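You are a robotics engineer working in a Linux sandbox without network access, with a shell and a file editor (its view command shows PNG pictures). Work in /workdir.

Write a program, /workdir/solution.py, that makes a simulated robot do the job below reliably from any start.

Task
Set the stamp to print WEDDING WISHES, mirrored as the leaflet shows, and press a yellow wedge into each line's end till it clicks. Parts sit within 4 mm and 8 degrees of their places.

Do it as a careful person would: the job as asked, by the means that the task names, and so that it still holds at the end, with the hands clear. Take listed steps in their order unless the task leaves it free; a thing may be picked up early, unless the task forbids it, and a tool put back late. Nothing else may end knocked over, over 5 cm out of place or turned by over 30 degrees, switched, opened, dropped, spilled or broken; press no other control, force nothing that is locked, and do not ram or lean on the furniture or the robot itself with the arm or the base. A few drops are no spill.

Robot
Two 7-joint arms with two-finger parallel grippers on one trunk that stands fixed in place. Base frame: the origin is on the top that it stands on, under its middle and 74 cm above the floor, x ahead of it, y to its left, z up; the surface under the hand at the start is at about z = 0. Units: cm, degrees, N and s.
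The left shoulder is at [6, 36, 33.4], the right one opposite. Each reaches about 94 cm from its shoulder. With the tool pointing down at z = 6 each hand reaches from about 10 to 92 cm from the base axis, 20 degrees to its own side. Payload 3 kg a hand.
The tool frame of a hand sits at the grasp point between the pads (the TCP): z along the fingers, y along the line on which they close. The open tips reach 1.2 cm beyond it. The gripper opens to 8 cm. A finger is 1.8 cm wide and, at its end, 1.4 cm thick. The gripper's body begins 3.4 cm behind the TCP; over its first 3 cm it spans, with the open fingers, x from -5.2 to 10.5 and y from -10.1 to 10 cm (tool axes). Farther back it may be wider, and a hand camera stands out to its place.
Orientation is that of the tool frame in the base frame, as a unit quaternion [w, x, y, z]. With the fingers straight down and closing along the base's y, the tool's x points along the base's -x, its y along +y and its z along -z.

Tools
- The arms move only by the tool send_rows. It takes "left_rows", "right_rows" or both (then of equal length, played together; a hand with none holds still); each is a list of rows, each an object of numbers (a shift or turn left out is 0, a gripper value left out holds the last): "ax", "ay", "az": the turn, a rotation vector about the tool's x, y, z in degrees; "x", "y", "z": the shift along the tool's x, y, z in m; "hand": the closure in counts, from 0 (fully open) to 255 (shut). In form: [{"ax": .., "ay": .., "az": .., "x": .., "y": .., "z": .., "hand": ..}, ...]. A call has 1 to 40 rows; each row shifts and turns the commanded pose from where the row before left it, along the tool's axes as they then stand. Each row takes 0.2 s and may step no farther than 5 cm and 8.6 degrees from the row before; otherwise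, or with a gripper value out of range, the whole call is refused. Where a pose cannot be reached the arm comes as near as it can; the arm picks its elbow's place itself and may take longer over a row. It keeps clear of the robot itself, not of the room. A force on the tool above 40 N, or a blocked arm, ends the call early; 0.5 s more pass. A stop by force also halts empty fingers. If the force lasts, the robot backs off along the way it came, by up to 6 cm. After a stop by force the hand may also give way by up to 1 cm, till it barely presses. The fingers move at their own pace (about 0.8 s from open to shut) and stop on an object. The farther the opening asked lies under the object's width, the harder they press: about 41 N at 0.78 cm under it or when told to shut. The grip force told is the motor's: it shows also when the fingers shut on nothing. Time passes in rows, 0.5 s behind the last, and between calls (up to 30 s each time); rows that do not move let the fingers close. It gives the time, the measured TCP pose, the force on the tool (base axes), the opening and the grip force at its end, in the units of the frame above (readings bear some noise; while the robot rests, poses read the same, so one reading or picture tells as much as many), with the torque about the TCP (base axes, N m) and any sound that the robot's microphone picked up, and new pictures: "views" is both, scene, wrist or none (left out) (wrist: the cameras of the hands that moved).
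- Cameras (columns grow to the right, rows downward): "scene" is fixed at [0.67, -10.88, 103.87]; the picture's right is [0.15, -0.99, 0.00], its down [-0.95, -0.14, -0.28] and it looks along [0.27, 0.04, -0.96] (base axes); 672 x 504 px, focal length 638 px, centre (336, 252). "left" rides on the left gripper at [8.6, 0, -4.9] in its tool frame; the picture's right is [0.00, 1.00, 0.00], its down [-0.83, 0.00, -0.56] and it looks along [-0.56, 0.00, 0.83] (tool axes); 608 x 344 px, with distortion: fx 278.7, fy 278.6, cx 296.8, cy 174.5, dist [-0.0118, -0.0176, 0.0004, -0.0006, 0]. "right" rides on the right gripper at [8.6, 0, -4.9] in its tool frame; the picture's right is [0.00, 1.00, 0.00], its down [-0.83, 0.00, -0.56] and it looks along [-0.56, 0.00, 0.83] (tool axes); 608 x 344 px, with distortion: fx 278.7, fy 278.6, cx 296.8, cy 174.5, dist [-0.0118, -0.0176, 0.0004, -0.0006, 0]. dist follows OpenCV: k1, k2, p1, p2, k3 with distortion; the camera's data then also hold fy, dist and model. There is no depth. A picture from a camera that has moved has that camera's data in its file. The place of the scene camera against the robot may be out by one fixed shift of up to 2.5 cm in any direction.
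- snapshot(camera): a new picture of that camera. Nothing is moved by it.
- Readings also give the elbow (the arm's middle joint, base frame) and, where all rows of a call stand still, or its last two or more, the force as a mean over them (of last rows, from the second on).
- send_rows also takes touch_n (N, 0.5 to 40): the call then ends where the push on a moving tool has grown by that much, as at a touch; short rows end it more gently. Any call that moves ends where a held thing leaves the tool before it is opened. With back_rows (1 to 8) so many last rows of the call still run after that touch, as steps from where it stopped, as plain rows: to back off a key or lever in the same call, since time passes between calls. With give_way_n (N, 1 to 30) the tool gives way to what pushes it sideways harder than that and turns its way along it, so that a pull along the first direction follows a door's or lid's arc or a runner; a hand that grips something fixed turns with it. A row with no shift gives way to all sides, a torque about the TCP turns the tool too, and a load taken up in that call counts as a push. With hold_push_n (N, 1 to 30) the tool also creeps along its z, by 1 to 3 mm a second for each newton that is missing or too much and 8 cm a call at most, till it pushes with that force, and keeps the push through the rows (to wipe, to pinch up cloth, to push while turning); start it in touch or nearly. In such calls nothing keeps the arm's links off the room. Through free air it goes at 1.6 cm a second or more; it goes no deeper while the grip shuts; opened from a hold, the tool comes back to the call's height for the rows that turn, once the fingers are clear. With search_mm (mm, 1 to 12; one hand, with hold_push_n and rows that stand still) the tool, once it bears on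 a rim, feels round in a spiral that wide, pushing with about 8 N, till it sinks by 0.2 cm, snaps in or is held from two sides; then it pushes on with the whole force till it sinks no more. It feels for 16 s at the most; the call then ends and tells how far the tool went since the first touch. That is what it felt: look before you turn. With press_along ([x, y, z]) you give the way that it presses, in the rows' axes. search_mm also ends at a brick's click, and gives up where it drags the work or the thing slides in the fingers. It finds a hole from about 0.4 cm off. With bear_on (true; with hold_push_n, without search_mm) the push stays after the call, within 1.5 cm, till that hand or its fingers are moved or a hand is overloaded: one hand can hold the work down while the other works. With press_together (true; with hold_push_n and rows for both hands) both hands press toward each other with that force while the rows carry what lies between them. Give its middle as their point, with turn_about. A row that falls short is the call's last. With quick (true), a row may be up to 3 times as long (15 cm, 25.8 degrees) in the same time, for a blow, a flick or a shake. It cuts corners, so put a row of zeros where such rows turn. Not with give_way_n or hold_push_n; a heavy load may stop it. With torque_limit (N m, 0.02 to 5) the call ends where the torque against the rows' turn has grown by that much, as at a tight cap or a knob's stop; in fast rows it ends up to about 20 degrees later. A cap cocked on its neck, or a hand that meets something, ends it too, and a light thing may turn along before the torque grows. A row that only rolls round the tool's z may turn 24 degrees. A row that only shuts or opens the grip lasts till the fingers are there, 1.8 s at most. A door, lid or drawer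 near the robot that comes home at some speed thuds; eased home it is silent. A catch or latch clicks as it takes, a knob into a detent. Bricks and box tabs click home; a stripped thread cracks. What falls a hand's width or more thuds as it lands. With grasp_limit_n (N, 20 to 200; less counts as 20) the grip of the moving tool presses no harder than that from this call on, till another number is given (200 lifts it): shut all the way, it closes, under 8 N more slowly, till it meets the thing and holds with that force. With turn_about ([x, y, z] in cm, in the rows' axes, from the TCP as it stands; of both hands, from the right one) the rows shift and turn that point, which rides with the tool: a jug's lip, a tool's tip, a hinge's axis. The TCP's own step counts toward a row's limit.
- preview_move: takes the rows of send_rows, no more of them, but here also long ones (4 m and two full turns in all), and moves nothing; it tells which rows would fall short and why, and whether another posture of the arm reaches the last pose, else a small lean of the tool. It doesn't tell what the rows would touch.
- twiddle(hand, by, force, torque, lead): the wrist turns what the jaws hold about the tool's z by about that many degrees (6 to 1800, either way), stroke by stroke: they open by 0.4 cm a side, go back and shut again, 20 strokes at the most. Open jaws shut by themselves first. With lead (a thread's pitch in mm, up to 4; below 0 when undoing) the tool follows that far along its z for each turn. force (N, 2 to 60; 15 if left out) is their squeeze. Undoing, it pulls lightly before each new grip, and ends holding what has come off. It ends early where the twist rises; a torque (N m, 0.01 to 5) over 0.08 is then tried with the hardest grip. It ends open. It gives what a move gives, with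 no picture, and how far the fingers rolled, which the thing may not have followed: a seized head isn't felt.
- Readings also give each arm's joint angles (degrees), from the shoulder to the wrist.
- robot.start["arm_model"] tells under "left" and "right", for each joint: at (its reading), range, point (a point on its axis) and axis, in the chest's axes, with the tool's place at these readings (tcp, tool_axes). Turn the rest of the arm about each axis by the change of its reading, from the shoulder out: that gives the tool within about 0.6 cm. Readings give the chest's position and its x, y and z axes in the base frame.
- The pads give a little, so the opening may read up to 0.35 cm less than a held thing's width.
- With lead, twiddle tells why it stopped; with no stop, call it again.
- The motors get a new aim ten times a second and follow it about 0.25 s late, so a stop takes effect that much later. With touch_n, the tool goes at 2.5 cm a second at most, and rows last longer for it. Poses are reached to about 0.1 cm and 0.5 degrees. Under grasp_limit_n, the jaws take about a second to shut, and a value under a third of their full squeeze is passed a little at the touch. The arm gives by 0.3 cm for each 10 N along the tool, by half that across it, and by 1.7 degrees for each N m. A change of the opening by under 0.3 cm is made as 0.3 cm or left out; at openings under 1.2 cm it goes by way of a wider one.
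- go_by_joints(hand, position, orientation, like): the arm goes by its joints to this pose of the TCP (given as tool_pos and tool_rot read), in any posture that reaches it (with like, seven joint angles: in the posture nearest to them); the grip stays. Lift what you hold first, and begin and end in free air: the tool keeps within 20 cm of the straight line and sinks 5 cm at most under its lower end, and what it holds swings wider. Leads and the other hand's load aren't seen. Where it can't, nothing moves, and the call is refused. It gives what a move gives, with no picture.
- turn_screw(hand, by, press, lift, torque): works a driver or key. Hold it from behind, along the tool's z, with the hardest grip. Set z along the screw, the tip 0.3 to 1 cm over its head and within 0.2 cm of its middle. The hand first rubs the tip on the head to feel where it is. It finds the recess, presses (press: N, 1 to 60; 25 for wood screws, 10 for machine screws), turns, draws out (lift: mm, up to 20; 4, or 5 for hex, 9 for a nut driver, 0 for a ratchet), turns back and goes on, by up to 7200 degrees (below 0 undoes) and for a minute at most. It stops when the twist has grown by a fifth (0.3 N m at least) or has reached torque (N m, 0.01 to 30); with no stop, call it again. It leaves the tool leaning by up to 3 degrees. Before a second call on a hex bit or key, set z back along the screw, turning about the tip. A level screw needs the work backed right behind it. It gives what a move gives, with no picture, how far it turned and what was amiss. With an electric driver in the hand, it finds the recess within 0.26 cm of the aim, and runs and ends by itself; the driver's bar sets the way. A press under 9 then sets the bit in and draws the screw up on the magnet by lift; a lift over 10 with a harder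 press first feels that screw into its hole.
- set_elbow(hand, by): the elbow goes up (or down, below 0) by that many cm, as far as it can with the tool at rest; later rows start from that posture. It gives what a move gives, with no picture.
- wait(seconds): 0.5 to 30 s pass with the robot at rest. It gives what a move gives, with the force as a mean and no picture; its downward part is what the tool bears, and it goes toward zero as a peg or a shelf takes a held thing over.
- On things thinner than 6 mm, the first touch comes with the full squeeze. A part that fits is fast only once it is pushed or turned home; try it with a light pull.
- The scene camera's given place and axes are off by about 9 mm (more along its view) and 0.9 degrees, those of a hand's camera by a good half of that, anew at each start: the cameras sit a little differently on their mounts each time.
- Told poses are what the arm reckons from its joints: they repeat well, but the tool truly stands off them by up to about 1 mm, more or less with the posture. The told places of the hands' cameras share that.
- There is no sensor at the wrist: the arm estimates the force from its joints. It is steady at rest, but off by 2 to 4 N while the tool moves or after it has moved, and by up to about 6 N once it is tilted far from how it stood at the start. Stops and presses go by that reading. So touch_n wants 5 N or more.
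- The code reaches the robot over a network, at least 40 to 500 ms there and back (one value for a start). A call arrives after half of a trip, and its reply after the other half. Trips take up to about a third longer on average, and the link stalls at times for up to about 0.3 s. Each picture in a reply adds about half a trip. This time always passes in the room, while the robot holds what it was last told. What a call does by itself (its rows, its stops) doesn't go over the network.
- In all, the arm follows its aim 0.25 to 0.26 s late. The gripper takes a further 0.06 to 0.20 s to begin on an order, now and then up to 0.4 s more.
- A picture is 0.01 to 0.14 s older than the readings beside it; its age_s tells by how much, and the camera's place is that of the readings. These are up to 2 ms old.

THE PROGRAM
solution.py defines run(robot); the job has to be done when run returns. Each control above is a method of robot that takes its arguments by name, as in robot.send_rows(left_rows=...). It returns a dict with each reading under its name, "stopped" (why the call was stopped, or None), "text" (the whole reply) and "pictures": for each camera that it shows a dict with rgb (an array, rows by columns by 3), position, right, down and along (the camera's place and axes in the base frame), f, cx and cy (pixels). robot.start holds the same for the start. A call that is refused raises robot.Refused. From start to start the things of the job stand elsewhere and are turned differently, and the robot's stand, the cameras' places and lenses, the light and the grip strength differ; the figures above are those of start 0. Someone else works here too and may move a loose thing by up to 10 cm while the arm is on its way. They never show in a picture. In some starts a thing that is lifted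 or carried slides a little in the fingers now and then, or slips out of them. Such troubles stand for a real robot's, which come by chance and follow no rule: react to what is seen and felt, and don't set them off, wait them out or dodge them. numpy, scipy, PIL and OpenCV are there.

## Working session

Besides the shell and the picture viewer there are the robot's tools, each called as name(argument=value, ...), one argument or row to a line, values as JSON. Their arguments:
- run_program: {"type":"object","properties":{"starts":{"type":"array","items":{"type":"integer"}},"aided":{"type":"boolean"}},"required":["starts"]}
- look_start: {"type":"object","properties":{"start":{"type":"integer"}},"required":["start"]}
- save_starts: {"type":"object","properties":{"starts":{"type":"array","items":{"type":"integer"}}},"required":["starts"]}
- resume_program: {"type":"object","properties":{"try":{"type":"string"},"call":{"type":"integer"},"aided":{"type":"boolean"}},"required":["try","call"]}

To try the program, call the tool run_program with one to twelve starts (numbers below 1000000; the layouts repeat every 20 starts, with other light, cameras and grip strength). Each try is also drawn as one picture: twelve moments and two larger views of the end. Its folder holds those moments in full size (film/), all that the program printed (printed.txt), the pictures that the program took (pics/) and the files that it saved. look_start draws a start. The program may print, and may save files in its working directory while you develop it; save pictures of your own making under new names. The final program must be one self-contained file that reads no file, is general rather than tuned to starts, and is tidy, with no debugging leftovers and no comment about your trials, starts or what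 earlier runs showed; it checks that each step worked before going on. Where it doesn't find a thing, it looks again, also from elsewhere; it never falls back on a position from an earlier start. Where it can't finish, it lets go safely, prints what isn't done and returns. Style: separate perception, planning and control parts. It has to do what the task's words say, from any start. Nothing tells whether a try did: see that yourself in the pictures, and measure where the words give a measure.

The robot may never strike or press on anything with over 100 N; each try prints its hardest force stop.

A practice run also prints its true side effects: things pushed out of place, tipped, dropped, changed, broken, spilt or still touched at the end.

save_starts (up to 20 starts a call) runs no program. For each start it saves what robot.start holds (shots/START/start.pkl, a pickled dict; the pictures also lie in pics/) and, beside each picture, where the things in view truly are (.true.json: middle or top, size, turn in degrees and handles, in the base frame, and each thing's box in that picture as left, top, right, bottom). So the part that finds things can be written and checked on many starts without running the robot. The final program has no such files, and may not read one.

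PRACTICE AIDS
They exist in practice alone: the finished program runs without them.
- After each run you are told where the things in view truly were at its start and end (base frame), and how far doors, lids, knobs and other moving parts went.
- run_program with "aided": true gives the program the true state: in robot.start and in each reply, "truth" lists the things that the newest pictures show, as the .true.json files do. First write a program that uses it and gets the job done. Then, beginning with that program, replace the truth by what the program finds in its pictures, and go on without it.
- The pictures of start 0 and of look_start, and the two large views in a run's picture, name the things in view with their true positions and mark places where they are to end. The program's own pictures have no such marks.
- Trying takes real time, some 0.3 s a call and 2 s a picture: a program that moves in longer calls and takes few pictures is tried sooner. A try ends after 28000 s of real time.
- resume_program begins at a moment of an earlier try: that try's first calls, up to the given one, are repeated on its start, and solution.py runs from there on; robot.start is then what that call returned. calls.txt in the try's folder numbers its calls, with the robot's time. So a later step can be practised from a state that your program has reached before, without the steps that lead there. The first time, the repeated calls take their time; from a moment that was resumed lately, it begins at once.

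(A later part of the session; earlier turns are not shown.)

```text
right -> [ 40. -45.  36.   0.   0.] err [-0.04 -0.03  0.04] [-0.2  0.  -0.1] None t 4.9 F [-1.8, -1.7, -1.2] j [-6.9, -37.1, -7.1, 149.0, -4.4, 67.9, -11.0] open 8.0 []
right -> [ 45.39 -43.    21.17   0.    34.  ] err [-4.58 -1.7  12.34] [ -0.2 -28.3  -0.1] stopped in row 3 (right hand): the arm was blocked; the commanded pose is now the measured one t 6.0 F [-1.4, -3.1, -1.3] j [-6.5, -30.5, -6.3, 147.0, -4.5, 69.2, -9.9] open 8.0 []
Traceback (most recent call last):
  File "solution.py", line 52, in run
    a.look([x,y*sg,0],0,0,30,'survey')
    ~~~~~~^^^^^^^^^^^^^^^^^^^^^^^^^^^^
  File "solution.py", line 40, in look
    return s.move([*(cam-R@np.array([8.6,0,-4.9])),yaw,34-elev],pic=pic)
           ~~~~~~^^^^^^^^^^^^^^^^^^^^^^^^^^^^^^^^^^^^^^^^^^^^^^^^^^^^^^^
  File "solution.py", line 30, in move
    s.r=s.robot.send_rows(**{s.h+'_rows':rows[:40]},**kk);rows=rows[40:]
        ~~~~~~~~~~~~~~~~~^^^^^^^^^^^^^^^^^^^^^^^^^^^^^^^^
Refused: row 1 steps farther than a row can; nothing moved

start 15: the program ran to its end; ended at 94 s after 30 calls; force stops 0; side effects: none; picture: runs/009_start15/film.png
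truly, at the start (base frame, cm): type holder middle [34.0, -6.5, 1.4], turned 48.0 degrees; letter w block middle [28.4, -35.4, 1.5], turned -89.0 degrees; letter e block middle [27.0, 39.5, 1.1], turned 113.0 degrees; letter d block middle [35.0, -42.7, 1.5], turned -93.0 degrees; letter d block middle [25.1, 31.5, 1.5], turned 79.0 degrees; letter i block middle [26.6, 24.3, 1.5], turned 39.0 degrees; letter n block middle [35.7, -28.8, 1.5], turned -89.0 degrees; letter g block middle [43.0, 23.5, 1.5], turned -97.0 degrees; letter w block middle [51.3, -34.4, 1.1], turned -53.0 degrees; letter i block middle [21.0, 16.7, 1.1], turned -147.0 degrees; letter s block middle [28.0, -42.4, 1.5], turned -84.0 degrees; letter h block middle [35.4, -35.7, 1.5], turned -96.0 degrees; letter e block middle [32.3, 38.4, 1.1], turned 23.0 degrees; letter s block middle [39.1, 32.1, 1.5], turned -115.0 degrees; locking wedge middle [43.0, 16.5, 1.3], turned -90.0 degrees; locking wedge middle [28.7, -28.4, 1.3], turned -93.0 degrees
truly, at the end (base frame, cm): type holder middle [34.0, -6.5, 1.4], turned 48.0 degrees; letter w block middle [28.4, -35.4, 1.5], turned -89.0 degrees; letter e block middle [27.0, 39.5, 1.1], turned 113.0 degrees; letter d block middle [35.0, -42.7, 1.5], turned -93.0 degrees; letter d block middle [25.1, 31.5, 1.5], turned 79.0 degrees; letter i block middle [26.6, 24.3, 1.5], turned 39.0 degrees; letter n block middle [35.7, -28.8, 1.5], turned -89.0 degrees; letter g block middle [43.0, 23.5, 1.5], turned -97.0 degrees; letter w block middle [51.3, -34.4, 1.1], turned -53.0 degrees; letter i block middle [21.0, 16.7, 1.1], turned -147.0 degrees; letter s block middle [28.0, -42.4, 1.5], turned -84.0 degrees; letter h block middle [35.4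, -35.7, 1.5], turned -96.0 degrees; letter e block middle [32.3, 38.4, 1.1], turned 23.0 degrees; letter s block middle [39.1, 32.1, 1.5], turned -115.0 degrees; locking wedge middle [43.0, 16.5, 1.3], turned -90.0 degrees; locking wedge middle [28.7, -28.4, 1.3], turned -93.0 degrees
 25. ] None t 46.6 F [-1.5, 0.0, -0.5] j [-94.4, -77.7, 36.5, 155.1, 35.8, 98.1, -55.0] open 8.01 []
left -> [45.39 43.   21.17  0.   34.  ] err [-0.01  0.07  0.08] [-0.2  0.2 -0.3] None t 50.0 F [1.4, 1.6, 1.2] j [4.0, 5.0, -12.1, 129.4, -3.8, 79.6, -6.3] open 8.01 []
left -> [31.39 43.   21.17  0.   34.  ] err [-0.02  0.09 -0.01] [-0.3  0.1 -0.2] None t 52.3 F [1.9, 1.9, 0.5] j [1.5, -17.9, -12.9, 155.0, -9.7, 76.5, -4.2] open 8.01 []
left -> [31.39 20.   21.17  0.   34.  ] err [0.01 0.03 0.  ] [-0.4  0.1 -0.1] None t 54.9 F [-0.2, 2.2, 2.3] j [19.4, -12.7, 4.9, 150.6, 14.4, 74.6, 16.1] open 8.01 []
left -> [44.39 20.   21.17  0.   34.  ] err [0.01 0.12 0.02] [-0.3  0.2 -0.2] None t 57.1 F [0.3, 1.7, -0.6] j [15.9, 6.5, 2.1, 127.5, 9.8, 79.0, 13.6] open 8.01 []
left -> [ 36.41 -10.16  17.86 -56.62  34.  ] err [-0.02  0.09 -0.03] [-0.1  0.3  0.2] None t 60.1 F [1.4, 0.9, 1.0] j [42.0, 33.1, 17.5, 94.1, -7.9, 88.6, 5.5] open 8.01 []
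left -> [32.76 -6.8  13.69 13.38  4.  ] err [-0.03  0.16  0.02] [ 0.  -0.1 -0.1] None t 64.9 F [0.7, 0.5, -1.2] j [-0.1, 21.4, 55.4, 135.1, -23.9, 36.3, 87.0] open 8.01 []
left -> [ 34.11  -6.67  10.25 -56.62   0.  ] err [-0.08  0.15 -0.06] [ 0.   0.3 -0. ] None t 68.4 F [1.5, 0.5, 0.1] j [-4.3, 33.6, 57.8, 132.1, -47.9, 39.2, 32.7] open 8.01 []
left -> [  34.76   -5.48   13.69 -126.62    4.  ] err [-0.05  0.11 -0.07] [ 0.1 -0.2 -0. ] None t 71.8 F [-0.3, -0.1, -0.2] j [-16.4, 39.1, 72.2, 131.5, -55.5, 52.2, -32.7] open 8.01 []
left -> [  34.3    -6.59   13.76 -196.62    9.  ] err [-0.03  0.12 -0.03] [0.1 0.  0.2] None t 75.2 F [0.8, 0.8, -0.9] j [-19.9, 45.6, 76.6, 133.9, -72.1, 52.3, -91.4] open 8.01 []
left -> [36. 10. 25.  0. 20.] err [-0.06  0.08  0.03] [-0.2 -0.1 -0.2] None t 81.9 F [0.7, 1.7, 0.9] j [-74.6, 27.6, 112.7, 141.2, -12.9, 66.3, 51.1] open 8.01 []
left -> [30.03 24.3   8.43  0.   24.  ] err [0.01 0.2  0.12] [-0.4 -0.1  0. ] None t 84.3 F [1.4, 0.6, 1.9] j [-77.5, 22.5, 88.3, 163.9, -25.0, 42.8, 37.9] open 8.01 []
left -> [46.43 23.5   8.43  0.   24.  ] err [-0.03  0.16  0.04] [-0.4  0.2  0. ] None t 86.8 F [0.2, 1.7, 0.0] j [-46.3, 34.5, 58.9, 133.8, -28.6, 56.6, 36.0] open 8.01 []
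left -> [24.43 16.7   8.43  0.   24.  ] err [-0.08  0.22  0.05] [-0.3  0.  -0.1] None t 89.4 F [0.1, 2.1, 0.2] j [-63.4, 23.7, 89.8, 167.0, -20.1, 36.7, 49.6] open 8.01 []
left -> [40. 45. 36.  0.  0.] err [-0.05  0.14  0.15] [0.  0.2 0.1] None t 93.4 F [0.6, 0.7, -1.1] j [-124.0, 68.6, 128.4, 144.4, -46.9, 92.4, 28.7] open 8.01 []

start 17: the program ran to its end; ended at 78 s after 30 calls; force stops 0; side effects: none; picture: runs/009_start17/film.png
truly, at the start (base frame, cm): type holder middle [28.5, -12.1, 1.4], turned -173.0 degrees; letter w block middle [28.6, -39.4, 1.5], turned -85.0 degrees; letter e block middle [20.6, 27.5, 1.1], turned 113.0 degrees; letter d block middle [35.7, -46.2, 1.5], turned -89.0 degrees; letter d block middle [38.9, 15.6, 1.5], turned 116.0 degrees; letter i block middle [26.0, 33.6, 1.5], turned -127.0 degrees; letter n block middle [35.4, -32.2, 1.5], turned -85.0 degrees; letter g block middle [43.0, 23.5, 1.5], turned -97.0 degrees; letter w block middle [39.5, -45.2, 1.5], turned 145.0 degrees; letter i block middle [32.7, 17.0, 1.5], turned 0.0 degrees; letter s block middle [28.7, -46.4, 1.5], turned -80.0 degrees; letter h block middle [35.6, -39.2, 1.5], turned -92.0 degrees; letter e block middle [30.4, 42.4, 1.1], turned 139.0 degrees; letter s block middle [23.4, 42.4, 1.1], turned -63.0 degrees; locking wedge middle [43.0, 16.5, 1.3], turned -90.0 degrees; locking wedge middle [28.4, -32.4, 1.3], turned -89.0 degrees
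truly, at the end (base frame, cm): type holder middle [28.5, -12.1, 1.4], turned -173.0 degrees; letter w block middle [28.6, -39.4, 1.5], turned -85.0 degrees; letter e block middle [20.6, 27.5, 1.1], turned 113.0 degrees; letter d block middle [35.7, -46.2, 1.5], turned -89.0 degrees; letter d block middle [38.9, 15.6, 1.5], turned 116.0 degrees; letter i block middle [26.0, 33.6, 1.5], turned -127.0 degrees; letter n block middle [35.4, -32.2, 1.5], turned -85.0 degrees; letter g block middle [43.0, 23.5, 1.5], turned -97.0 degrees; letter w block middle [39.5, -45.2, 1.5], turned 145.0 degrees; letter i block middle [32.7, 17.0, 1.5], turned 0.0 degrees; letter s block middle [28.7, -46.4, 1.5], turned -80.0 degrees; letter h block middle [35.6, -39.2, 1.5], turned -92.0 degrees; letter e block middle [30.4, 42.4, 1.1], turned 139.0 degrees; letter s block middle [23.4, 42.4, 1.1], turned -63.0 degrees; locking wedge middle [43.0, 16.5, 1.3], turned -90.0 degrees; locking wedge middle [28.4, -32.4, 1.3], turned -89.0 degrees
-0.1  0.1] None t 38.9 F [-0.1, 0.3, -1.1] j [-9.9, -37.2, -4.4, 149.3, -2.9, 67.8, -12.2] open 8.0 []
left -> [45.39 43.   21.17  0.   34.  ] err [-0.03 -0.09  0.15] [0.  0.3 0. ] None t 42.3 F [0.1, -3.6, -5.3] j [2.0, 4.9, -10.0, 129.3, -3.8, 79.8, -6.4] open 8.0 []
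left -> [31.39 43.   21.17  0.   34.  ] err [-0.05 -0.08  0.18] [-0.1  0.2 -0. ] None t 44.0 F [1.2, -2.0, -3.4] j [-0.2, -18.0, -10.9, 155.0, -9.0, 76.9, -4.9] open 8.0 []
left -> [31.39 20.   21.17  0.   34.  ] err [-0.09 -0.06  0.18] [-0.1  0.2 -0. ] None t 46.4 F [-0.7, -1.8, -4.4] j [17.6, -13.0, 6.8, 150.6, 15.0, 75.0, 15.5] open 8.0 []
left -> [44.39 20.   21.17  0.   34.  ] err [ 0.   -0.06  0.12] [-0.   0.3  0.1] None t 48.0 F [0.2, 0.0, -4.3] j [14.2, 6.5, 4.0, 127.3, 9.8, 79.2, 13.5] open 8.0 []
left -> [ 30.36 -16.07  17.86 -64.93  34.  ] err [-0.05 -0.07  0.13] [0.2 0.1 0. ] None t 51.0 F [0.0, -0.4, -2.9] j [47.3, 38.0, 22.4, 87.2, -10.8, 91.7, 7.7] open 8.0 []
left -> [ 27.23 -12.21  13.69   5.07   4.  ] err [-0.1  -0.07  0.12] [ 0.3  0.4 -0.1] None t 54.1 F [0.7, -2.4, -1.9] j [50.1, 15.3, 15.3, 131.2, 0.5, 35.3, 69.6] open 8.0 []
left -> [ 28.58 -12.28  10.25 -64.93   0.  ] err [-0.07 -0.07  0.15] [0.3 0.3 0.1] None t 57.0 F [1.5, -1.9, -1.5] j [41.6, 21.4, 22.2, 130.2, -15.0, 31.0, 10.5] open 8.0 []
left -> [  29.4   -11.2    13.69 -134.93    4.  ] err [-0.1  -0.04  0.12] [ 0.3 -0.   0. ] None t 60.0 F [0.9, 0.1, -1.6] j [29.3, 18.1, 34.5, 130.2, -22.6, 38.4, -54.1] open 8.0 []
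left -> [  28.79  -12.23   13.76 -204.93    9.  ] err [-0.11 -0.09  0.13] [ 0.1 -0.2 -0. ] None t 62.9 F [2.9, -0.1, -1.6] j [21.0, 19.3, 42.6, 133.3, -37.9, 30.6, -111.0] open 8.0 []
left -> [36. 10. 25.  0. 20.] err [-0.02 -0.07  0.14] [-0.1  0.4 -0.4] None t 69.2 F [1.6, -1.3, -3.2] j [11.8, -11.1, 23.8, 140.5, 17.1, 67.8, 25.9] open 8.0 []
left -> [42.33 15.6   8.43  0.   24.  ] err [-0.19 -0.05  0.13] [-0.3  0.4 -0.1] None t 71.1 F [0.8, -1.3, -3.7] j [7.5, 16.7, 18.0, 137.6, 6.7, 48.9, 20.4] open 8.0 []
left -> [46.43 23.5   8.43  0.   24.  ] err [-0.17 -0.05  0.15] [-0.3  0.4 -0.1] None t 72.6 F [1.9, -3.1, -3.5] j [2.2, 17.6, 12.8, 135.1, 2.7, 51.4, 13.0] open 8.0 []
left -> [36.13 17.    8.43  0.   24.  ] err [-0.13 -0.02  0.18] [-0.2  0.3 -0. ] None t 74.3 F [0.0, -2.1, -3.4] j [7.9, 9.2, 20.0, 149.3, 11.3, 44.4, 18.6] open 8.0 []
left -> [40. 45. 36.  0.  0.] err [-0.11 -0.07  0.25] [-0.1  0.1  0.1] None t 77.5 F [2.9, 0.0, -0.9] j [-9.3, -37.1, -4.7, 148.8, -3.2, 68.3, -12.0] open 8.0 []

start 19: the program crashed; ended at 41 s after 18 calls; force stops 1, the hardest at 40 N; side effects: none; picture: runs/009_start19/film.png
truly, at the start (base frame, cm): type holder middle [29.0, 3.6, 1.4], turned -164.0 degrees; letter w block middle [28.1, -24.6, 1.5], turned -92.0 degrees; letter e block middle [25.2, 31.3, 1.5], turned 156.0 degrees; letter d block middle [34.2, -32.3, 1.5], turned -96.0 degrees; letter d block middle [34.9, 28.7, 1.5], turned 101.0 degrees; letter i block middle [26.2, 37.2, 1.5], turned 35.0 degrees; letter n block middle [35.8, -18.4, 1.5], turned -92.0 degrees; letter g block middle [43.0, 33.5, 1.5], turned -97.0 degrees; letter w block middle [41.3, -35.3, 1.5], turned 91.0 degrees; letter i block middle [24.4,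 41.4, 1.5], turned -91.0 degrees; letter s block middle [27.3, -31.5, 1.5], turned -87.0 degrees; letter h block middle [35.0, -25.3, 1.5], turned -99.0 degrees; letter e block middle [24.6, 27.1, 1.5], turned -79.0 degrees; letter s block middle [27.6, 53.0, 1.1], turned 164.0 degrees; locking wedge middle [43.0, 26.5, 1.3], turned -90.0 degrees; locking wedge middle [28.9, -17.6, 1.3], turned -96.0 degrees
truly, at the end (base frame, cm): type holder middle [29.0, 3.6, 1.4], turned -164.0 degrees; letter w block middle [28.1, -24.6, 1.5], turned -92.0 degrees; letter e block middle [25.2, 31.3, 1.5], turned 156.0 degrees; letter d block middle [34.2, -32.3, 1.5], turned -96.0 degrees; letter d block middle [34.9, 28.7, 1.5], turned 101.0 degrees; letter i block middle [26.2, 37.2, 1.5], turned 35.0 degrees; letter n block middle [35.8, -18.4, 1.5], turned -92.0 degrees; letter g block middle [43.0, 33.5, 1.5], turned -97.0 degrees; letter w block middle [41.3, -35.3, 1.5], turned 91.0 degrees; letter i block middle [24.4, 41.4, 1.5], turned -91.0 degrees; letter s block middle [27.3, -31.5, 1.5], turned -87.0 degrees; letter h block middle [35.0, -25.3, 1.5], turned -99.0 degrees; letter e block middle [24.6, 27.1, 1.5], turned -79.0 degrees; letter s block middle [27.6, 53.0, 1.1], turned 164.0 degrees; locking wedge middle [43.0, 26.5, 1.3], turned -90.0 degrees; locking wedge middle [28.9, -17.6, 1.3], turned -96.0 degrees
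7, 144.6, 21.5, 25.2, -15.5] open 7.99 []
right -> [ 29.82   2.62  13.69 129.85   4.  ] err [-0.03  0.03 -0.03] [0.1 0.1 0.2] None t 22.7 F [-0.6, 1.1, 0.5] j [91.8, 6.4, -32.0, 145.5, -1.0, 30.5, -69.0] open 7.99 []
right -> [ 29.3    3.71  13.76 199.85   9.  ] err [-0.04  0.03  0.  ] [-0.  -0.2 -0. ] None t 25.6 F [-0.2, -0.1, 0.7] j [90.0, 5.2, -29.7, 149.4, -9.8, 19.6, -130.2] open 7.99 []
right -> [ 36. -10.  25.   0.  20.] err [-0.03 -0.03  0.03] [-0.3  0.   0.4] None t 31.8 F [0.9, 0.8, 1.2] j [77.1, -13.8, -40.5, 141.6, 4.1, 64.8, 36.8] open 7.99 []
right -> [ 31.53 -24.6    8.43   0.    24.  ] err [-0.1  -0.05  0.07] [ 0.1  0.  -0.1] None t 33.8 F [1.0, 0.2, 2.3] j [70.4, -0.1, -49.6, 162.4, 12.5, 41.0, 9.7] open 7.99 []
right -> [ 37.63 -32.3    8.43   0.    24.  ] err [-0.05 -0.02  0.09] [ 0.1  0.  -0.1] None t 35.3 F [0.3, 1.0, 0.6] j [65.2, 9.8, -56.7, 154.1, 15.4, 45.7, -6.2] open 7.99 []
right -> [ 39.23 -18.4    8.43   0.    24.  ] err [-0.08 -0.03 -0.05] [ 0.2  0.  -0.1] None t 37.3 F [1.0, 0.5, 1.1] j [71.3, 16.5, -44.5, 144.2, 28.3, 50.3, 2.4] open 7.99 []
right -> [ 40. -45.  36.   0.   0.] err [-0.07 -0.05  0.03] [-0.1  0.   0.2] None t 40.2 F [-0.1, 1.9, 0.7] j [39.4, -53.3, -43.9, 146.7, -34.4, 79.5, 16.8] open 7.99 []
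left -> [45.39 43.   21.17  0.   34.  ] err [ 14.28 -16.97   9.96] [  0.  -34.1   0. ] stopped in row 2 (left hand): the arm was blocked; the commanded pose is now the measured one t 41.1 F [2.7, -2.2, 0.4] j [7.0, 0.8, 3.5, 120.7, -0.1, 58.4, 10.6] open 7.99 []
Traceback (most recent call last):
  File "solution.py", line 52, in run
    a.look([x,y*sg,0],0,0,30,'survey')
    ~~~~~~^^^^^^^^^^^^^^^^^^^^^^^^^^^^
  File "solution.py", line 40, in look
    return s.move([*(cam-R@np.array([8.6,0,-4.9])),yaw,34-elev],pic=pic)
           ~~~~~~^^^^^^^^^^^^^^^^^^^^^^^^^^^^^^^^^^^^^^^^^^^^^^^^^^^^^^^
  File "solution.py", line 30, in move
    s.r=s.robot.send_rows(**{s.h+'_rows':rows[:40]},**kk);rows=rows[40:]
        ~~~~~~~~~~~~~~~~~^^^^^^^^^^^^^^^^^^^^^^^^^^^^^^^^
Refused: row 1 steps farther than a row can; nothing moved

start 22: the program ran to its end; ended at 84 s after 30 calls; force stops 0; side effects: none; picture: runs/009_start22/film.png
truly, at the start (base frame, cm): type holder middle [29.4, 2.8, 1.4], turned -94.0 degrees; letter w block middle [28.4, -24.2, 1.5], turned -95.0 degrees; letter e block middle [23.6, 42.9, 1.5], turned 86.0 degrees; letter d block middle [34.3, -32.2, 1.5], turned -99.0 degrees; letter d block middle [24.8, 52.8, 1.1], turned 32.0 degrees; letter i block middle [35.5, 31.6, 1.5], turned 83.0 degrees; letter n block middle [36.4, -18.4, 1.5], turned -95.0 degrees; letter g block middle [41.4, 33.3, 1.5], turned -97.0 degrees; letter w block middle [45.5, -27.0, 1.5], turned -35.0 degrees; letter i block middle [23.1, 28.2, 1.5], turned -75.0 degrees; letter s block middle [27.4, -31.1, 1.5], turned -90.0 degrees; letter h block middle [35.4, -25.3, 1.5], turned -102.0 degrees; letter e block middle [28.5, 29.0, 1.5],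 turned -70.0 degrees; letter s block middle [36.5, 49.6, 1.1], turned -152.0 degrees; locking wedge middle [41.4, 26.3, 1.3], turned -90.0 degrees; locking wedge middle [29.5, -17.3, 1.3], turned -99.0 degrees
truly, at the end (base frame, cm): type holder middle [29.4, 2.8, 1.4], turned -94.0 degrees; letter w block middle [28.4, -24.2, 1.5], turned -95.0 degrees; letter e block middle [23.6, 42.9, 1.5], turned 86.0 degrees; letter d block middle [34.3, -32.2, 1.5], turned -99.0 degrees; letter d block middle [24.8, 52.8, 1.1], turned 32.0 degrees; letter i block middle [35.5, 31.6, 1.5], turned 83.0 degrees; letter n block middle [36.4, -18.4, 1.5], turned -95.0 degrees; letter g block middle [41.4, 33.3, 1.5], turned -97.0 degrees; letter w block middle [45.5, -27.0, 1.5], turned -35.0 degrees; letter i block middle [23.1, 28.2, 1.5], turned -75.0 degrees; letter s block middle [27.4, -31.1, 1.5], turned -90.0 degrees; letter h block middle [35.4, -25.3, 1.5], turned -102.0 degrees; letter e block middle [28.5, 29.0, 1.5], turned -70.0 degrees; letter s block middle [36.5, 49.6, 1.1], turned -152.0 degrees; locking wedge middle [41.4, 26.3, 1.3], turned -90.0 degrees; locking wedge middle [29.5, -17.3, 1.3], turned -99.0 degrees
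.2] j [36.3, -50.7, -41.7, 146.8, -31.8, 78.0, 14.3] open 8.01 []
left -> [45.39 43.   21.17  0.   34.  ] err [ 0.   -0.01 -0.03] [ 0.1 -0.   0.1] None t 47.4 F [-0.7, 1.6, -1.5] j [52.2, 10.0, -61.2, 129.5, 2.6, 79.3, -12.6] open 8.01 []
left -> [31.39 43.   21.17  0.   34.  ] err [-0.06 -0.05 -0.05] [ 0.1 -0.2  0. ] None t 49.3 F [0.6, -1.7, -2.1] j [43.1, -29.5, -55.2, 154.1, -24.3, 81.8, 11.0] open 8.01 []
left -> [31.39 20.   21.17  0.   34.  ] err [-0.06 -0.07 -0.05] [-0.  -0.   0.1] None t 51.5 F [-2.1, -0.1, -1.4] j [67.0, -17.6, -43.1, 151.2, 3.7, 72.2, 26.3] open 8.01 []
left -> [44.39 20.   21.17  0.   34.  ] err [-0.05  0.01 -0.06] [ 0.1 -0.   0.1] None t 53.3 F [-2.2, 2.0, -2.0] j [64.4, 9.5, -47.2, 127.4, 15.8, 80.1, 7.9] open 8.01 []
left -> [ 31.93  -0.79  17.86 -54.82  34.  ] err [-0.02 -0.09 -0.02] [ 0.   0.3 -0.1] None t 56.0 F [1.0, 1.0, -0.6] j [82.0, 18.1, -28.3, 119.4, 7.1, 79.3, -6.0] open 8.01 []
left -> [28.17  2.47 13.69 15.18  4.  ] err [-0.06 -0.03  0.  ] [0.1 0.3 0. ] None t 59.2 F [-0.9, -1.3, -0.4] j [83.2, -1.9, -27.3, 155.1, 6.9, 28.1, 64.9] open 8.01 []
left -> [ 29.52   2.64  10.25 -54.82   0.  ] err [ 0.04 -0.03  0.01] [-0.1  0.1  0.1] None t 62.2 F [-0.6, -1.1, -0.8] j [86.6, 6.0, -30.0, 154.4, 8.2, 20.7, -5.9] open 8.01 []
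left -> [  30.13    3.85   13.69 -124.82    4.  ] err [-0.04 -0.06  0.01] [ 0.1 -0.1  0. ] None t 65.3 F [-1.5, 1.6, -1.7] j [80.4, -1.9, -27.2, 154.9, -9.5, 28.4, -63.0] open 8.01 []
left -> [  29.7     2.72   13.76 -194.82    9.  ] err [-0.   -0.05  0.  ] [-0.  -0.1  0. ] None t 68.3 F [0.2, 0.1, -1.9] j [79.0, -2.4, -25.9, 158.3, -21.6, 18.0, -121.6] open 8.01 []
left -> [36. 10. 25.  0. 20.] err [-0.03  0.03  0.02] [ 0.2  0.1 -0.1] None t 74.5 F [1.0, -0.6, 0.1] j [65.7, -12.0, -29.3, 141.4, 7.1, 65.2, 33.9] open 8.01 []
left -> [28.23 52.8   8.43  0.   24.  ] err [-0.09  0.01  0.16] [ 0.1 -0.1  0.1] None t 77.9 F [-0.4, -3.6, -0.6] j [33.6, -2.4, -67.3, 163.4, -23.5, 40.5, -12.5] open 8.01 []
left -> [38.93 31.6   8.43  0.   24.  ] err [-0.07  0.03  0.09] [-0.  -0.1  0.2] None t 80.3 F [-2.1, 1.5, -1.9] j [53.7, 9.7, -45.1, 151.9, 13.8, 46.1, -4.3] open 8.01 []
left -> [44.83 33.3   8.43  0.   24.  ] err [-0.08  0.05  0.09] [ 0.1 -0.1  0.2] None t 81.7 F [-0.6, 0.2, -0.8] j [47.9, 18.5, -42.5, 140.8, 18.2, 51.3, -10.6] open 8.01 []
left -> [40. 45. 36.  0.  0.] err [-0.11  0.07  0.11] [ 0.2 -0.1  0.1] None t 84.4 F [0.2, -2.1, -2.2] j [31.7, -48.5, -38.8, 147.4, -28.8, 75.8, 11.2] open 8.01 []

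start 26: the program ran to its end; ended at 79 s after 30 calls; force stops 0; side effects: none; picture: runs/009_start26/film.png
truly, at the start (base frame, cm): type holder middle [37.7, 6.5, 1.4], turned 72.0 degrees; letter w block middle [28.1, -19.8, 1.5], turned -80.0 degrees; letter e block middle [32.9, 46.0, 1.5], turned 70.0 degrees; letter d block middle [35.8, -26.0, 1.5], turned -84.0 degrees; letter d block middle [30.6, 31.8, 1.5], turned 70.0 degrees; letter i block middle [37.2, 56.1, 1.1], turned 157.0 degrees; letter n block middle [34.3, -12.1, 1.5], turned -80.0 degrees; letter g block middle [43.9, 37.5, 1.5], turned -94.0 degrees; letter w block middle [39.7, -22.9, 1.5], turned 170.0 degrees; letter i block middle [26.2, 47.6, 1.5], turned 171.0 degrees; letter s block middle [28.8, -26.7, 1.5], turned -75.0 degrees; letter h block middle [35.1, -19.1, 1.5], turned -87.0 degrees; letter e block middle [31.4, 36.7, 1.5], turned -15.0 degrees; letter s block middle [29.2, 43.0, 1.5], turned -98.0 degrees; locking wedge middle [44.3, 30.5, 1.3], turned -87.0 degrees; locking wedge middle [27.4, -12.8, 1.3], turned -84.0 degrees
truly, at the end (base frame, cm): type holder middle [37.7, 6.5, 1.4], turned 72.0 degrees; letter w block middle [28.1, -19.8, 1.5], turned -80.0 degrees; letter e block middle [32.9, 46.0, 1.5], turned 70.0 degrees; letter d block middle [35.8, -26.0, 1.5], turned -84.0 degrees; letter d block middle [30.6, 31.8, 1.5], turned 70.0 degrees; letter i block middle [37.2, 56.1, 1.1], turned 157.0 degrees; letter n block middle [34.3, -12.1, 1.5], turned -80.0 degrees; letter g block middle [43.9, 37.5, 1.5], turned -94.0 degrees; letter w block middle [39.7, -22.9, 1.5], turned 170.0 degrees; letter i block middle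 [26.2, 47.6, 1.5], turned 171.0 degrees; letter s block middle [28.8, -26.7, 1.5], turned -75.0 degrees; letter h block middle [35.1, -19.1, 1.5], turned -87.0 degrees; letter e block middle [31.4, 36.7, 1.5], turned -15.0 degrees; letter s block middle [29.2, 43.0, 1.5], turned -98.0 degrees; locking wedge middle [44.3, 30.5, 1.3], turned -87.0 degrees; locking wedge middle [27.4, -12.8, 1.3], turned -84.0 degrees
09  0.17] [-0.2  0.2  0. ] None t 41.0 F [0.9, -0.5, 2.1] j [-7.7, -36.9, -6.4, 148.7, -4.0, 68.3, -11.4] open 8.0 []
left -> [45.39 43.   21.17  0.   34.  ] err [ 0.   -0.06 -0.08] [-0.2  0.1 -0.3] None t 43.0 F [1.6, -1.9, 1.9] j [-1.1, 5.0, -6.8, 129.6, -4.1, 79.2, -5.9] open 8.0 []
left -> [31.39 43.   21.17  0.   34.  ] err [-0.01 -0.07 -0.04] [-0.  -0.2 -0.4] None t 44.8 F [2.0, -1.6, 0.6] j [-3.1, -17.8, -8.0, 155.2, -8.3, 76.2, -5.3] open 8.0 []
left -> [31.39 20.   21.17  0.   34.  ] err [-0.08 -0.02 -0.05] [-0.2 -0.  -0.2] None t 47.0 F [1.2, -2.4, 1.5] j [14.9, -13.0, 9.5, 150.8, 15.4, 74.5, 15.3] open 8.0 []
left -> [44.39 20.   21.17  0.   34.  ] err [ 0.01  0.06 -0.04] [-0.2 -0.  -0.3] None t 48.8 F [3.4, -3.0, 1.7] j [11.5, 6.5, 6.7, 127.6, 9.5, 78.7, 14.0] open 8.0 []
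left -> [ 40.91   3.51  17.86 -42.94  34.  ] err [-0.01 -0.02 -0.1 ] [0.1 0.1 0. ] None t 51.0 F [-0.3, -0.9, 1.2] j [25.6, 20.8, 18.5, 113.7, -5.3, 80.7, 4.4] open 8.0 []
left -> [36.56  5.92 13.69 27.06  4.  ] err [-0.07 -0.02 -0.03] [-0.1 -0.   0.2] None t 54.3 F [0.5, -0.8, 0.5] j [27.2, 2.1, 16.8, 150.1, 6.4, 29.5, 65.3] open 8.0 []
left -> [ 37.85   6.36  10.25 -42.94   0.  ] err [ 0.01 -0.03 -0.11] [ 0.1  0.1 -0. ] None t 57.3 F [1.5, 0.3, 1.5] j [22.5, 9.0, 19.1, 149.6, -7.5, 22.1, 5.4] open 8.0 []
left -> [  38.2     7.68   13.69 -112.94    4.  ] err [ 0.02 -0.01 -0.06] [ 0.3  0.1 -0.2] None t 60.3 F [-1.1, 0.2, 0.4] j [16.2, 2.5, 25.2, 149.8, -9.5, 29.8, -63.0] open 8.0 []
left -> [  38.01    6.48   13.76 -182.94    9.  ] err [ 0.03 -0.04 -0.05] [ 0.2 -0.1 -0.1] None t 63.3 F [-0.8, 0.8, 1.3] j [15.0, 1.7, 26.7, 153.5, -20.1, 19.2, -122.5] open 8.0 []
left -> [36. 10. 25.  0. 20.] err [ 0.01 -0.06 -0.03] [ 0.1  0.  -0.3] None t 69.1 F [0.3, -0.8, 1.1] j [9.8, -11.3, 25.8, 140.8, 17.5, 67.2, 25.5] open 8.0 []
left -> [36.33 46.    8.43  0.   24.  ] err [-0.08 -0.03  0.01] [-0.2  0.1 -0. ] None t 72.1 F [1.3, -1.4, 1.4] j [-15.3, 5.1, -0.6, 154.9, -9.4, 43.7, -7.6] open 8.0 []
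left -> [34.03 31.8   8.43  0.   24.  ] err [-0.07 -0.02 -0.02] [-0.2  0.  -0. ] None t 73.9 F [2.9, -0.9, 0.4] j [-3.6, 1.1, 11.0, 160.8, 3.8, 42.0, 4.2] open 8.0 []
left -> [40.63 56.1   8.43  0.   24.  ] err [-0.1   0.03  0.01] [-0.2  0.1 -0.2] None t 76.3 F [1.1, -3.3, 0.4] j [-20.0, 14.1, -6.5, 140.9, -12.5, 47.4, -16.4] open 8.0 []
left -> [40. 45. 36.  0.  0.] err [-0.09 -0.13  0.01] [-0.3  0.   0. ] None t 78.7 F [0.1, 0.2, 0.5] j [-15.0, -37.1, 0.4, 149.3, -0.1, 67.7, -14.6] open 8.0 []

start 28: the program ran to its end; ended at 84 s after 30 calls; force stops 0; side effects: none; picture: runs/009_start28/film.png
truly, at the start (base frame, cm): type holder middle [35.3, -12.2, 1.4], turned -36.0 degrees; letter w block middle [28.5, -39.4, 1.5], turned -78.0 degrees; letter e block middle [28.5, 35.3, 1.1], turned -10.0 degrees; letter d block middle [36.4, -45.4, 1.5], turned -82.0 degrees; letter d block middle [33.1, 26.3, 1.5], turned 50.0 degrees; letter i block middle [23.4, 35.5, 1.1], turned -113.0 degrees; letter n block middle [34.5, -31.5, 1.5], turned -78.0 degrees; letter g block middle [41.7, 14.8, 1.5], turned -106.0 degrees; letter w block middle [40.4, -43.4, 1.5], turned 19.0 degrees; letter i block middle [29.5, 13.1, 1.5], turned -64.0 degrees; letter s block middle [29.5, -46.3, 1.5], turned -73.0 degrees; letter h block middle [35.5, -38.4, 1.5], turned -85.0 degrees; letter e block middle [24.9, 12.7, 1.5], turned -22.0 degrees; letter s block middle [27.1, 27.8, 1.5], turned 137.0 degrees; locking wedge middle [40.6, 7.8, 1.3], turned -99.0 degrees; locking wedge middle [27.6, -32.5, 1.3], turned -82.0 degrees
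truly, at the end (base frame, cm): type holder middle [35.3, -12.2, 1.4], turned -36.0 degrees; letter w block middle [28.5, -39.4, 1.5], turned -78.0 degrees; letter e block middle [28.5, 35.3, 1.1], turned -10.0 degrees; letter d block middle [36.4, -45.4, 1.5], turned -82.0 degrees; letter d block middle [33.1, 26.3, 1.5], turned 50.0 degrees; letter i block middle [23.4, 35.5, 1.1], turned -113.0 degrees; letter n block middle [34.5, -31.5, 1.5], turned -78.0 degrees; letter g block middle [41.7, 14.8, 1.5], turned -106.0 degrees; letter w block middle [40.4, -43.4, 1.5], turned 19.0 degrees; letter i block middle [29.5, 13.1, 1.5], turned -64.0 degrees; letter s block middle [29.5, -46.3, 1.5], turned -73.0 degrees; letter h block middle [35.5, -38.4, 1.5], turned -85.0 degrees; letter e block middle [24.9, 12.7, 1.5], turned -22.0 degrees; letter s block middle [27.1, 27.8, 1.5], turned 137.0 degrees; locking wedge middle [40.6, 7.8, 1.3], turned -99.0 degrees; locking wedge middle [27.6, -32.5, 1.3], turned -82.0 degrees
None t 43.9 F [1.6, -1.3, -0.7] j [-27.9, -37.6, 11.4, 148.8, 7.2, 68.4, -21.5] open 8.0 []
left -> [45.39 43.   21.17  0.   34.  ] err [-0.01 -0.03 -0.1 ] [ 0.1 -0.1 -0.1] None t 45.8 F [-0.9, 1.1, -0.1] j [23.1, 5.8, -31.4, 129.6, -2.0, 79.0, -8.0] open 8.0 []
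left -> [31.39 43.   21.17  0.   34.  ] err [-0.05 -0.01 -0.05] [ 0.2 -0.2 -0.2] None t 47.8 F [0.0, -0.4, -0.8] j [20.9, -20.8, -32.7, 155.0, -15.0, 77.7, 1.3] open 8.0 []
left -> [31.39 20.   21.17  0.   34.  ] err [-0.08  0.02 -0.06] [-0.  -0.2  0.1] None t 50.1 F [0.9, 1.4, 0.0] j [38.4, -13.3, -14.3, 151.1, 11.1, 73.3, 19.2] open 8.0 []
left -> [44.39 20.   21.17  0.   34.  ] err [-0.04  0.01 -0.01] [ 0.1 -0.   0. ] None t 52.0 F [1.7, 1.1, -0.2] j [34.7, 6.7, -16.9, 127.6, 11.8, 79.1, 11.6] open 8.0 []
left -> [ 37.58 -15.95  17.86 -58.71  34.  ] err [-0.14 -0.04 -0.05] [0.  0.3 0.1] None t 55.1 F [2.2, 0.5, -0.7] j [58.1, 42.6, 0.9, 76.1, -0.4, 95.5, 0.3] open 8.0 []
left -> [ 34.05 -12.45  13.69  11.29   4.  ] err [-0.08  0.03  0.01] [-0.1  0.1  0.2] None t 58.5 F [0.1, 0.9, -1.8] j [68.5, 19.4, -9.1, 124.1, 11.0, 38.6, 62.3] open 8.0 []
left -> [ 35.4  -12.37  10.25 -58.71   0.  ] err [-0.12  0.   -0.02] [-0.1  0.2 -0. ] None t 61.6 F [-0.4, -0.5, -0.6] j [59.3, 23.8, -0.5, 123.9, 0.1, 32.5, 0.1] open 8.0 []
left -> [  36.1   -11.2    13.69 -128.71    4.  ] err [-0.12 -0.05  0.04] [ 0.2 -0.2  0.1] None t 64.7 F [-0.2, -0.5, -1.4] j [47.4, 19.5, 10.8, 124.1, -11.4, 38.7, -62.2] open 8.0 []
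left -> [  35.6   -12.3    13.76 -198.71    9.  ] err [-0.1  -0.06  0.04] [-0.3 -0.   0.1] None t 67.9 F [-0.5, 1.1, -1.5] j [40.3, 19.0, 18.1, 128.2, -23.9, 28.5, -121.1] open 8.0 []
left -> [36. 10. 25.  0. 20.] err [-0.07 -0.04  0.07] [-0.1  0.2 -0.1] None t 74.2 F [-0.6, 0.0, -2.3] j [34.8, -10.3, 1.2, 141.0, 13.1, 66.4, 29.1] open 8.0 []
left -> [31.93 35.3   8.43  0.   24.  ] err [-0.11  0.07  0.08] [ 0.  -0.1  0. ] None t 76.8 F [-0.1, -0.9, 0.2] j [20.2, -2.3, -19.4, 165.2, -0.5, 40.9, 1.5] open 8.0 []
left -> [36.53 26.3   8.43  0.   24.  ] err [-0.07 -0.05  0.04] [-0.1 -0.2 -0. ] None t 78.7 F [-0.6, 1.7, -0.9] j [27.2, 5.2, -11.3, 154.7, 10.5, 43.8, 6.6] open 8.0 []
left -> [45.13 14.8   8.43  0.   24.  ] err [-0.14 -0.1   0.01] [ 0.  -0.2  0. ] None t 80.8 F [0.1, 0.6, 0.4] j [33.1, 19.4, -7.4, 131.9, 16.0, 51.8, 13.2] open 8.0 []
left -> [40. 45. 36.  0.  0.] err [-0.06  0.01  0.03] [-0.1  0.   0.2] None t 84.2 F [-1.0, -1.9, -1.0] j [12.4, -40.3, -23.6, 148.6, -16.1, 70.0, -0.6] open 8.0 []

start 34: the program ran to its end; ended at 90 s after 30 calls; force stops 0; side effects: none; picture: runs/009_start34/film.png
truly, at the start (base frame, cm): type holder middle [28.4, 4.1, 1.4], turned -28.0 degrees; letter w block middle [28.2, -25.7, 1.5], turned -80.0 degrees; letter e block middle [38.5, 41.3, 1.5], turned 97.0 degrees; letter d block middle [35.9, -31.9, 1.5], turned -84.0 degrees; letter d block middle [36.0, 33.5, 1.5], turned -81.0 degrees; letter i block middle [36.2, 26.9, 1.5], turned -54.0 degrees; letter n block middle [34.4, -18.0, 1.5], turned -80.0 degrees; letter g block middle [43.0, 33.5, 1.5], turned -97.0 degrees; letter w block middle [39.3, -18.6, 1.5], turned 102.0 degrees; letter i block middle [31.2, 29.3, 1.5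], turned -147.0 degrees; letter s block middle [29.0, -32.7, 1.5], turned -75.0 degrees; letter h block middle [35.2, -25.0, 1.5], turned -87.0 degrees; letter e block middle [25.1, 29.2, 1.5], turned -127.0 degrees; letter s block middle [21.7, 34.6, 1.1], turned 93.0 degrees; locking wedge middle [43.0, 26.5, 1.3], turned -90.0 degrees; locking wedge middle [27.5, -18.8, 1.3], turned -84.0 degrees
truly, at the end (base frame, cm): type holder middle [28.4, 4.1, 1.4], turned -28.0 degrees; letter w block middle [28.2, -25.7, 1.5], turned -80.0 degrees; letter e block middle [38.5, 41.3, 1.5], turned 97.0 degrees; letter d block middle [35.9, -31.9, 1.5], turned -84.0 degrees; letter d block middle [36.0, 33.5, 1.5], turned -81.0 degrees; letter i block middle [36.2, 26.9, 1.5], turned -54.0 degrees; letter n block middle [34.4, -18.0, 1.5], turned -80.0 degrees; letter g block middle [43.0, 33.5, 1.5], turned -97.0 degrees; letter w block middle [39.3, -18.6, 1.5], turned 102.0 degrees; letter i block middle [31.2, 29.3, 1.5], turned -147.0 degrees; letter s block middle [29.0, -32.7, 1.5], turned -75.0 degrees; letter h block middle [35.2, -25.0, 1.5], turned -87.0 degrees; letter e block middle [25.1, 29.2, 1.5], turned -127.0 degrees; letter s block middle [21.7, 34.6, 1.1], turned 93.0 degrees; locking wedge middle [43.0, 26.5, 1.3], turned -90.0 degrees; locking wedge middle [27.5, -18.8, 1.3], turned -84.0 degrees
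0.6, 1.8, -0.9] j [40.2, -53.6, -44.2, 146.6, -34.8, 79.8, 17.3] open 8.02 []
left -> [45.39 43.   21.17  0.   34.  ] err [ 0.03 -0.03 -0.01] [-0.  -0.   0.1] None t 50.7 F [0.3, -1.6, 1.4] j [54.1, 10.7, -63.1, 129.5, 3.1, 79.3, -13.2] open 8.02 []
left -> [31.39 43.   21.17  0.   34.  ] err [ 0.03 -0.03 -0.04] [-0.  -0.1  0.1] None t 52.8 F [-0.5, -2.4, 0.1] j [43.6, -29.6, -55.5, 153.9, -24.5, 81.9, 11.1] open 8.02 []
left -> [31.39 20.   21.17  0.   34.  ] err [-0.02 -0.03 -0.09] [-0.1 -0.   0.1] None t 55.3 F [-0.1, -2.7, 0.6] j [67.7, -17.6, -43.9, 151.2, 3.4, 72.2, 26.4] open 8.02 []
left -> [44.39 20.   21.17  0.   34.  ] err [ 0.03 -0.05  0.  ] [-0.  -0.   0.1] None t 57.5 F [-0.5, -0.9, 1.1] j [65.1, 9.7, -48.0, 127.2, 15.9, 80.3, 7.8] open 8.02 []
left -> [ 30.92   0.51  17.86 -54.92  34.  ] err [-0.01 -0.03 -0.03] [-0.1  0.3 -0. ] None t 60.5 F [2.2, -1.3, 0.1] j [84.1, 15.6, -30.1, 123.1, 6.5, 77.9, -5.7] open 8.02 []
left -> [27.17  3.77 13.69 15.08  4.  ] err [-0.04  0.05 -0.04] [ 0.   0.1 -0.1] None t 64.0 F [0.0, 0.0, 0.6] j [82.1, -4.5, -26.7, 158.2, 4.0, 27.1, 67.1] open 8.02 []
left -> [ 28.51   3.94  10.25 -54.92   0.  ] err [0.04 0.01 0.01] [ 0.3 -0.   0.1] None t 67.4 F [0.1, -0.6, -0.3] j [79.2, 3.5, -23.3, 157.6, 4.9, 19.3, -3.8] open 8.02 []
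left -> [  29.13    5.15   13.69 -124.92    4.  ] err [ 0.03 -0.01  0.01] [ 0.1 -0.   0. ] None t 70.7 F [0.0, -0.4, 0.2] j [74.9, -4.2, -22.1, 157.8, -11.4, 27.9, -61.8] open 8.02 []
left -> [  28.7     4.02   13.76 -194.92    9.  ] err [ 0.01 -0.01 -0.02] [-0.1 -0.2 -0.1] None t 73.9 F [-0.2, 0.6, -0.2] j [75.2, -4.6, -22.8, 161.0, -24.1, 17.6, -119.8] open 8.02 []
left -> [36. 10. 25.  0. 20.] err [ 0.05 -0.03  0.02] [-0.1  0.  -0.2] None t 80.5 F [0.0, -1.5, 0.8] j [61.1, -11.2, -24.6, 141.1, 8.0, 65.4, 33.4] open 8.02 []
left -> [41.93 41.3   8.43  0.   24.  ] err [-0.02  0.1   0.09] [-0.2 -0.2 -0. ] None t 83.5 F [-0.5, -1.2, 0.7] j [38.8, 14.7, -43.9, 146.2, 10.1, 47.5, -14.8] open 8.02 []
left -> [39.43 33.5   8.43  0.   24.  ] err [-0.01  0.03  0.05] [-0.3 -0.2 -0.1] None t 85.4 F [0.0, 0.0, 0.4] j [45.0, 9.4, -39.5, 151.3, 10.6, 45.8, -4.4] open 8.02 []
left -> [39.63 26.9   8.43  0.   24.  ] err [-0.04  0.04  0.05] [-0.3 -0.2 -0.1] None t 87.1 F [0.9, -0.8, 0.0] j [48.5, 10.4, -33.7, 149.2, 15.4, 46.6, 1.1] open 8.02 []
left -> [40. 45. 36.  0.  0.] err [-0.05  0.08  0.11] [-0.1 -0.1  0.1] None t 90.3 F [-0.3, -1.6, -0.1] j [28.9, -46.8, -36.7, 147.6, -27.0, 74.6, 9.4] open 8.02 []

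start 38: the program crashed; ended at 4 s after 4 calls; force stops 0; side effects: none; picture: runs/009_start38/film.png
truly, at the start (base frame, cm): type holder middle [37.9, -8.4, 1.4], turned 44.0 degrees; letter w block middle [28.6, -36.0, 1.5], turned -92.0 degrees; letter e block middle [31.4, 40.1, 1.1], turned -127.0 degrees; letter d block middle [34.8, -43.7, 1.5], turned -96.0 degrees; letter d block middle [37.3, 41.0, 1.1], turned -115.0 degrees; letter i block middle [30.2, 16.0, 1.5], turned -54.0 degrees; letter n block middle [36.2, -29.8, 1.5], turned -92.0 degrees; letter g block middle [42.5, 23.0, 1.5], turned -97.0 degrees; letter w block middle [40.6, -44.6, 1.5], turned -5.0 degrees; letter i block middle [35.8, 25.5, 1.5], turned 107.0 degrees; letter s block middle [27.9, -43.0, 1.5], turned -87.0 degrees; letter h block middle [35.5, -36.7, 1.5], turned -99.0 degrees; letter e block middle [24.5, 32.1, 1.5], turned -108.0 degrees; letter s block middle [27.3, 20.4, 1.5], turned -128.0 degrees; locking wedge middle [42.5, 16.0, 1.3], turned -90.0 degrees; locking wedge middle [29.3, -29.1, 1.3], turned -96.0 degrees
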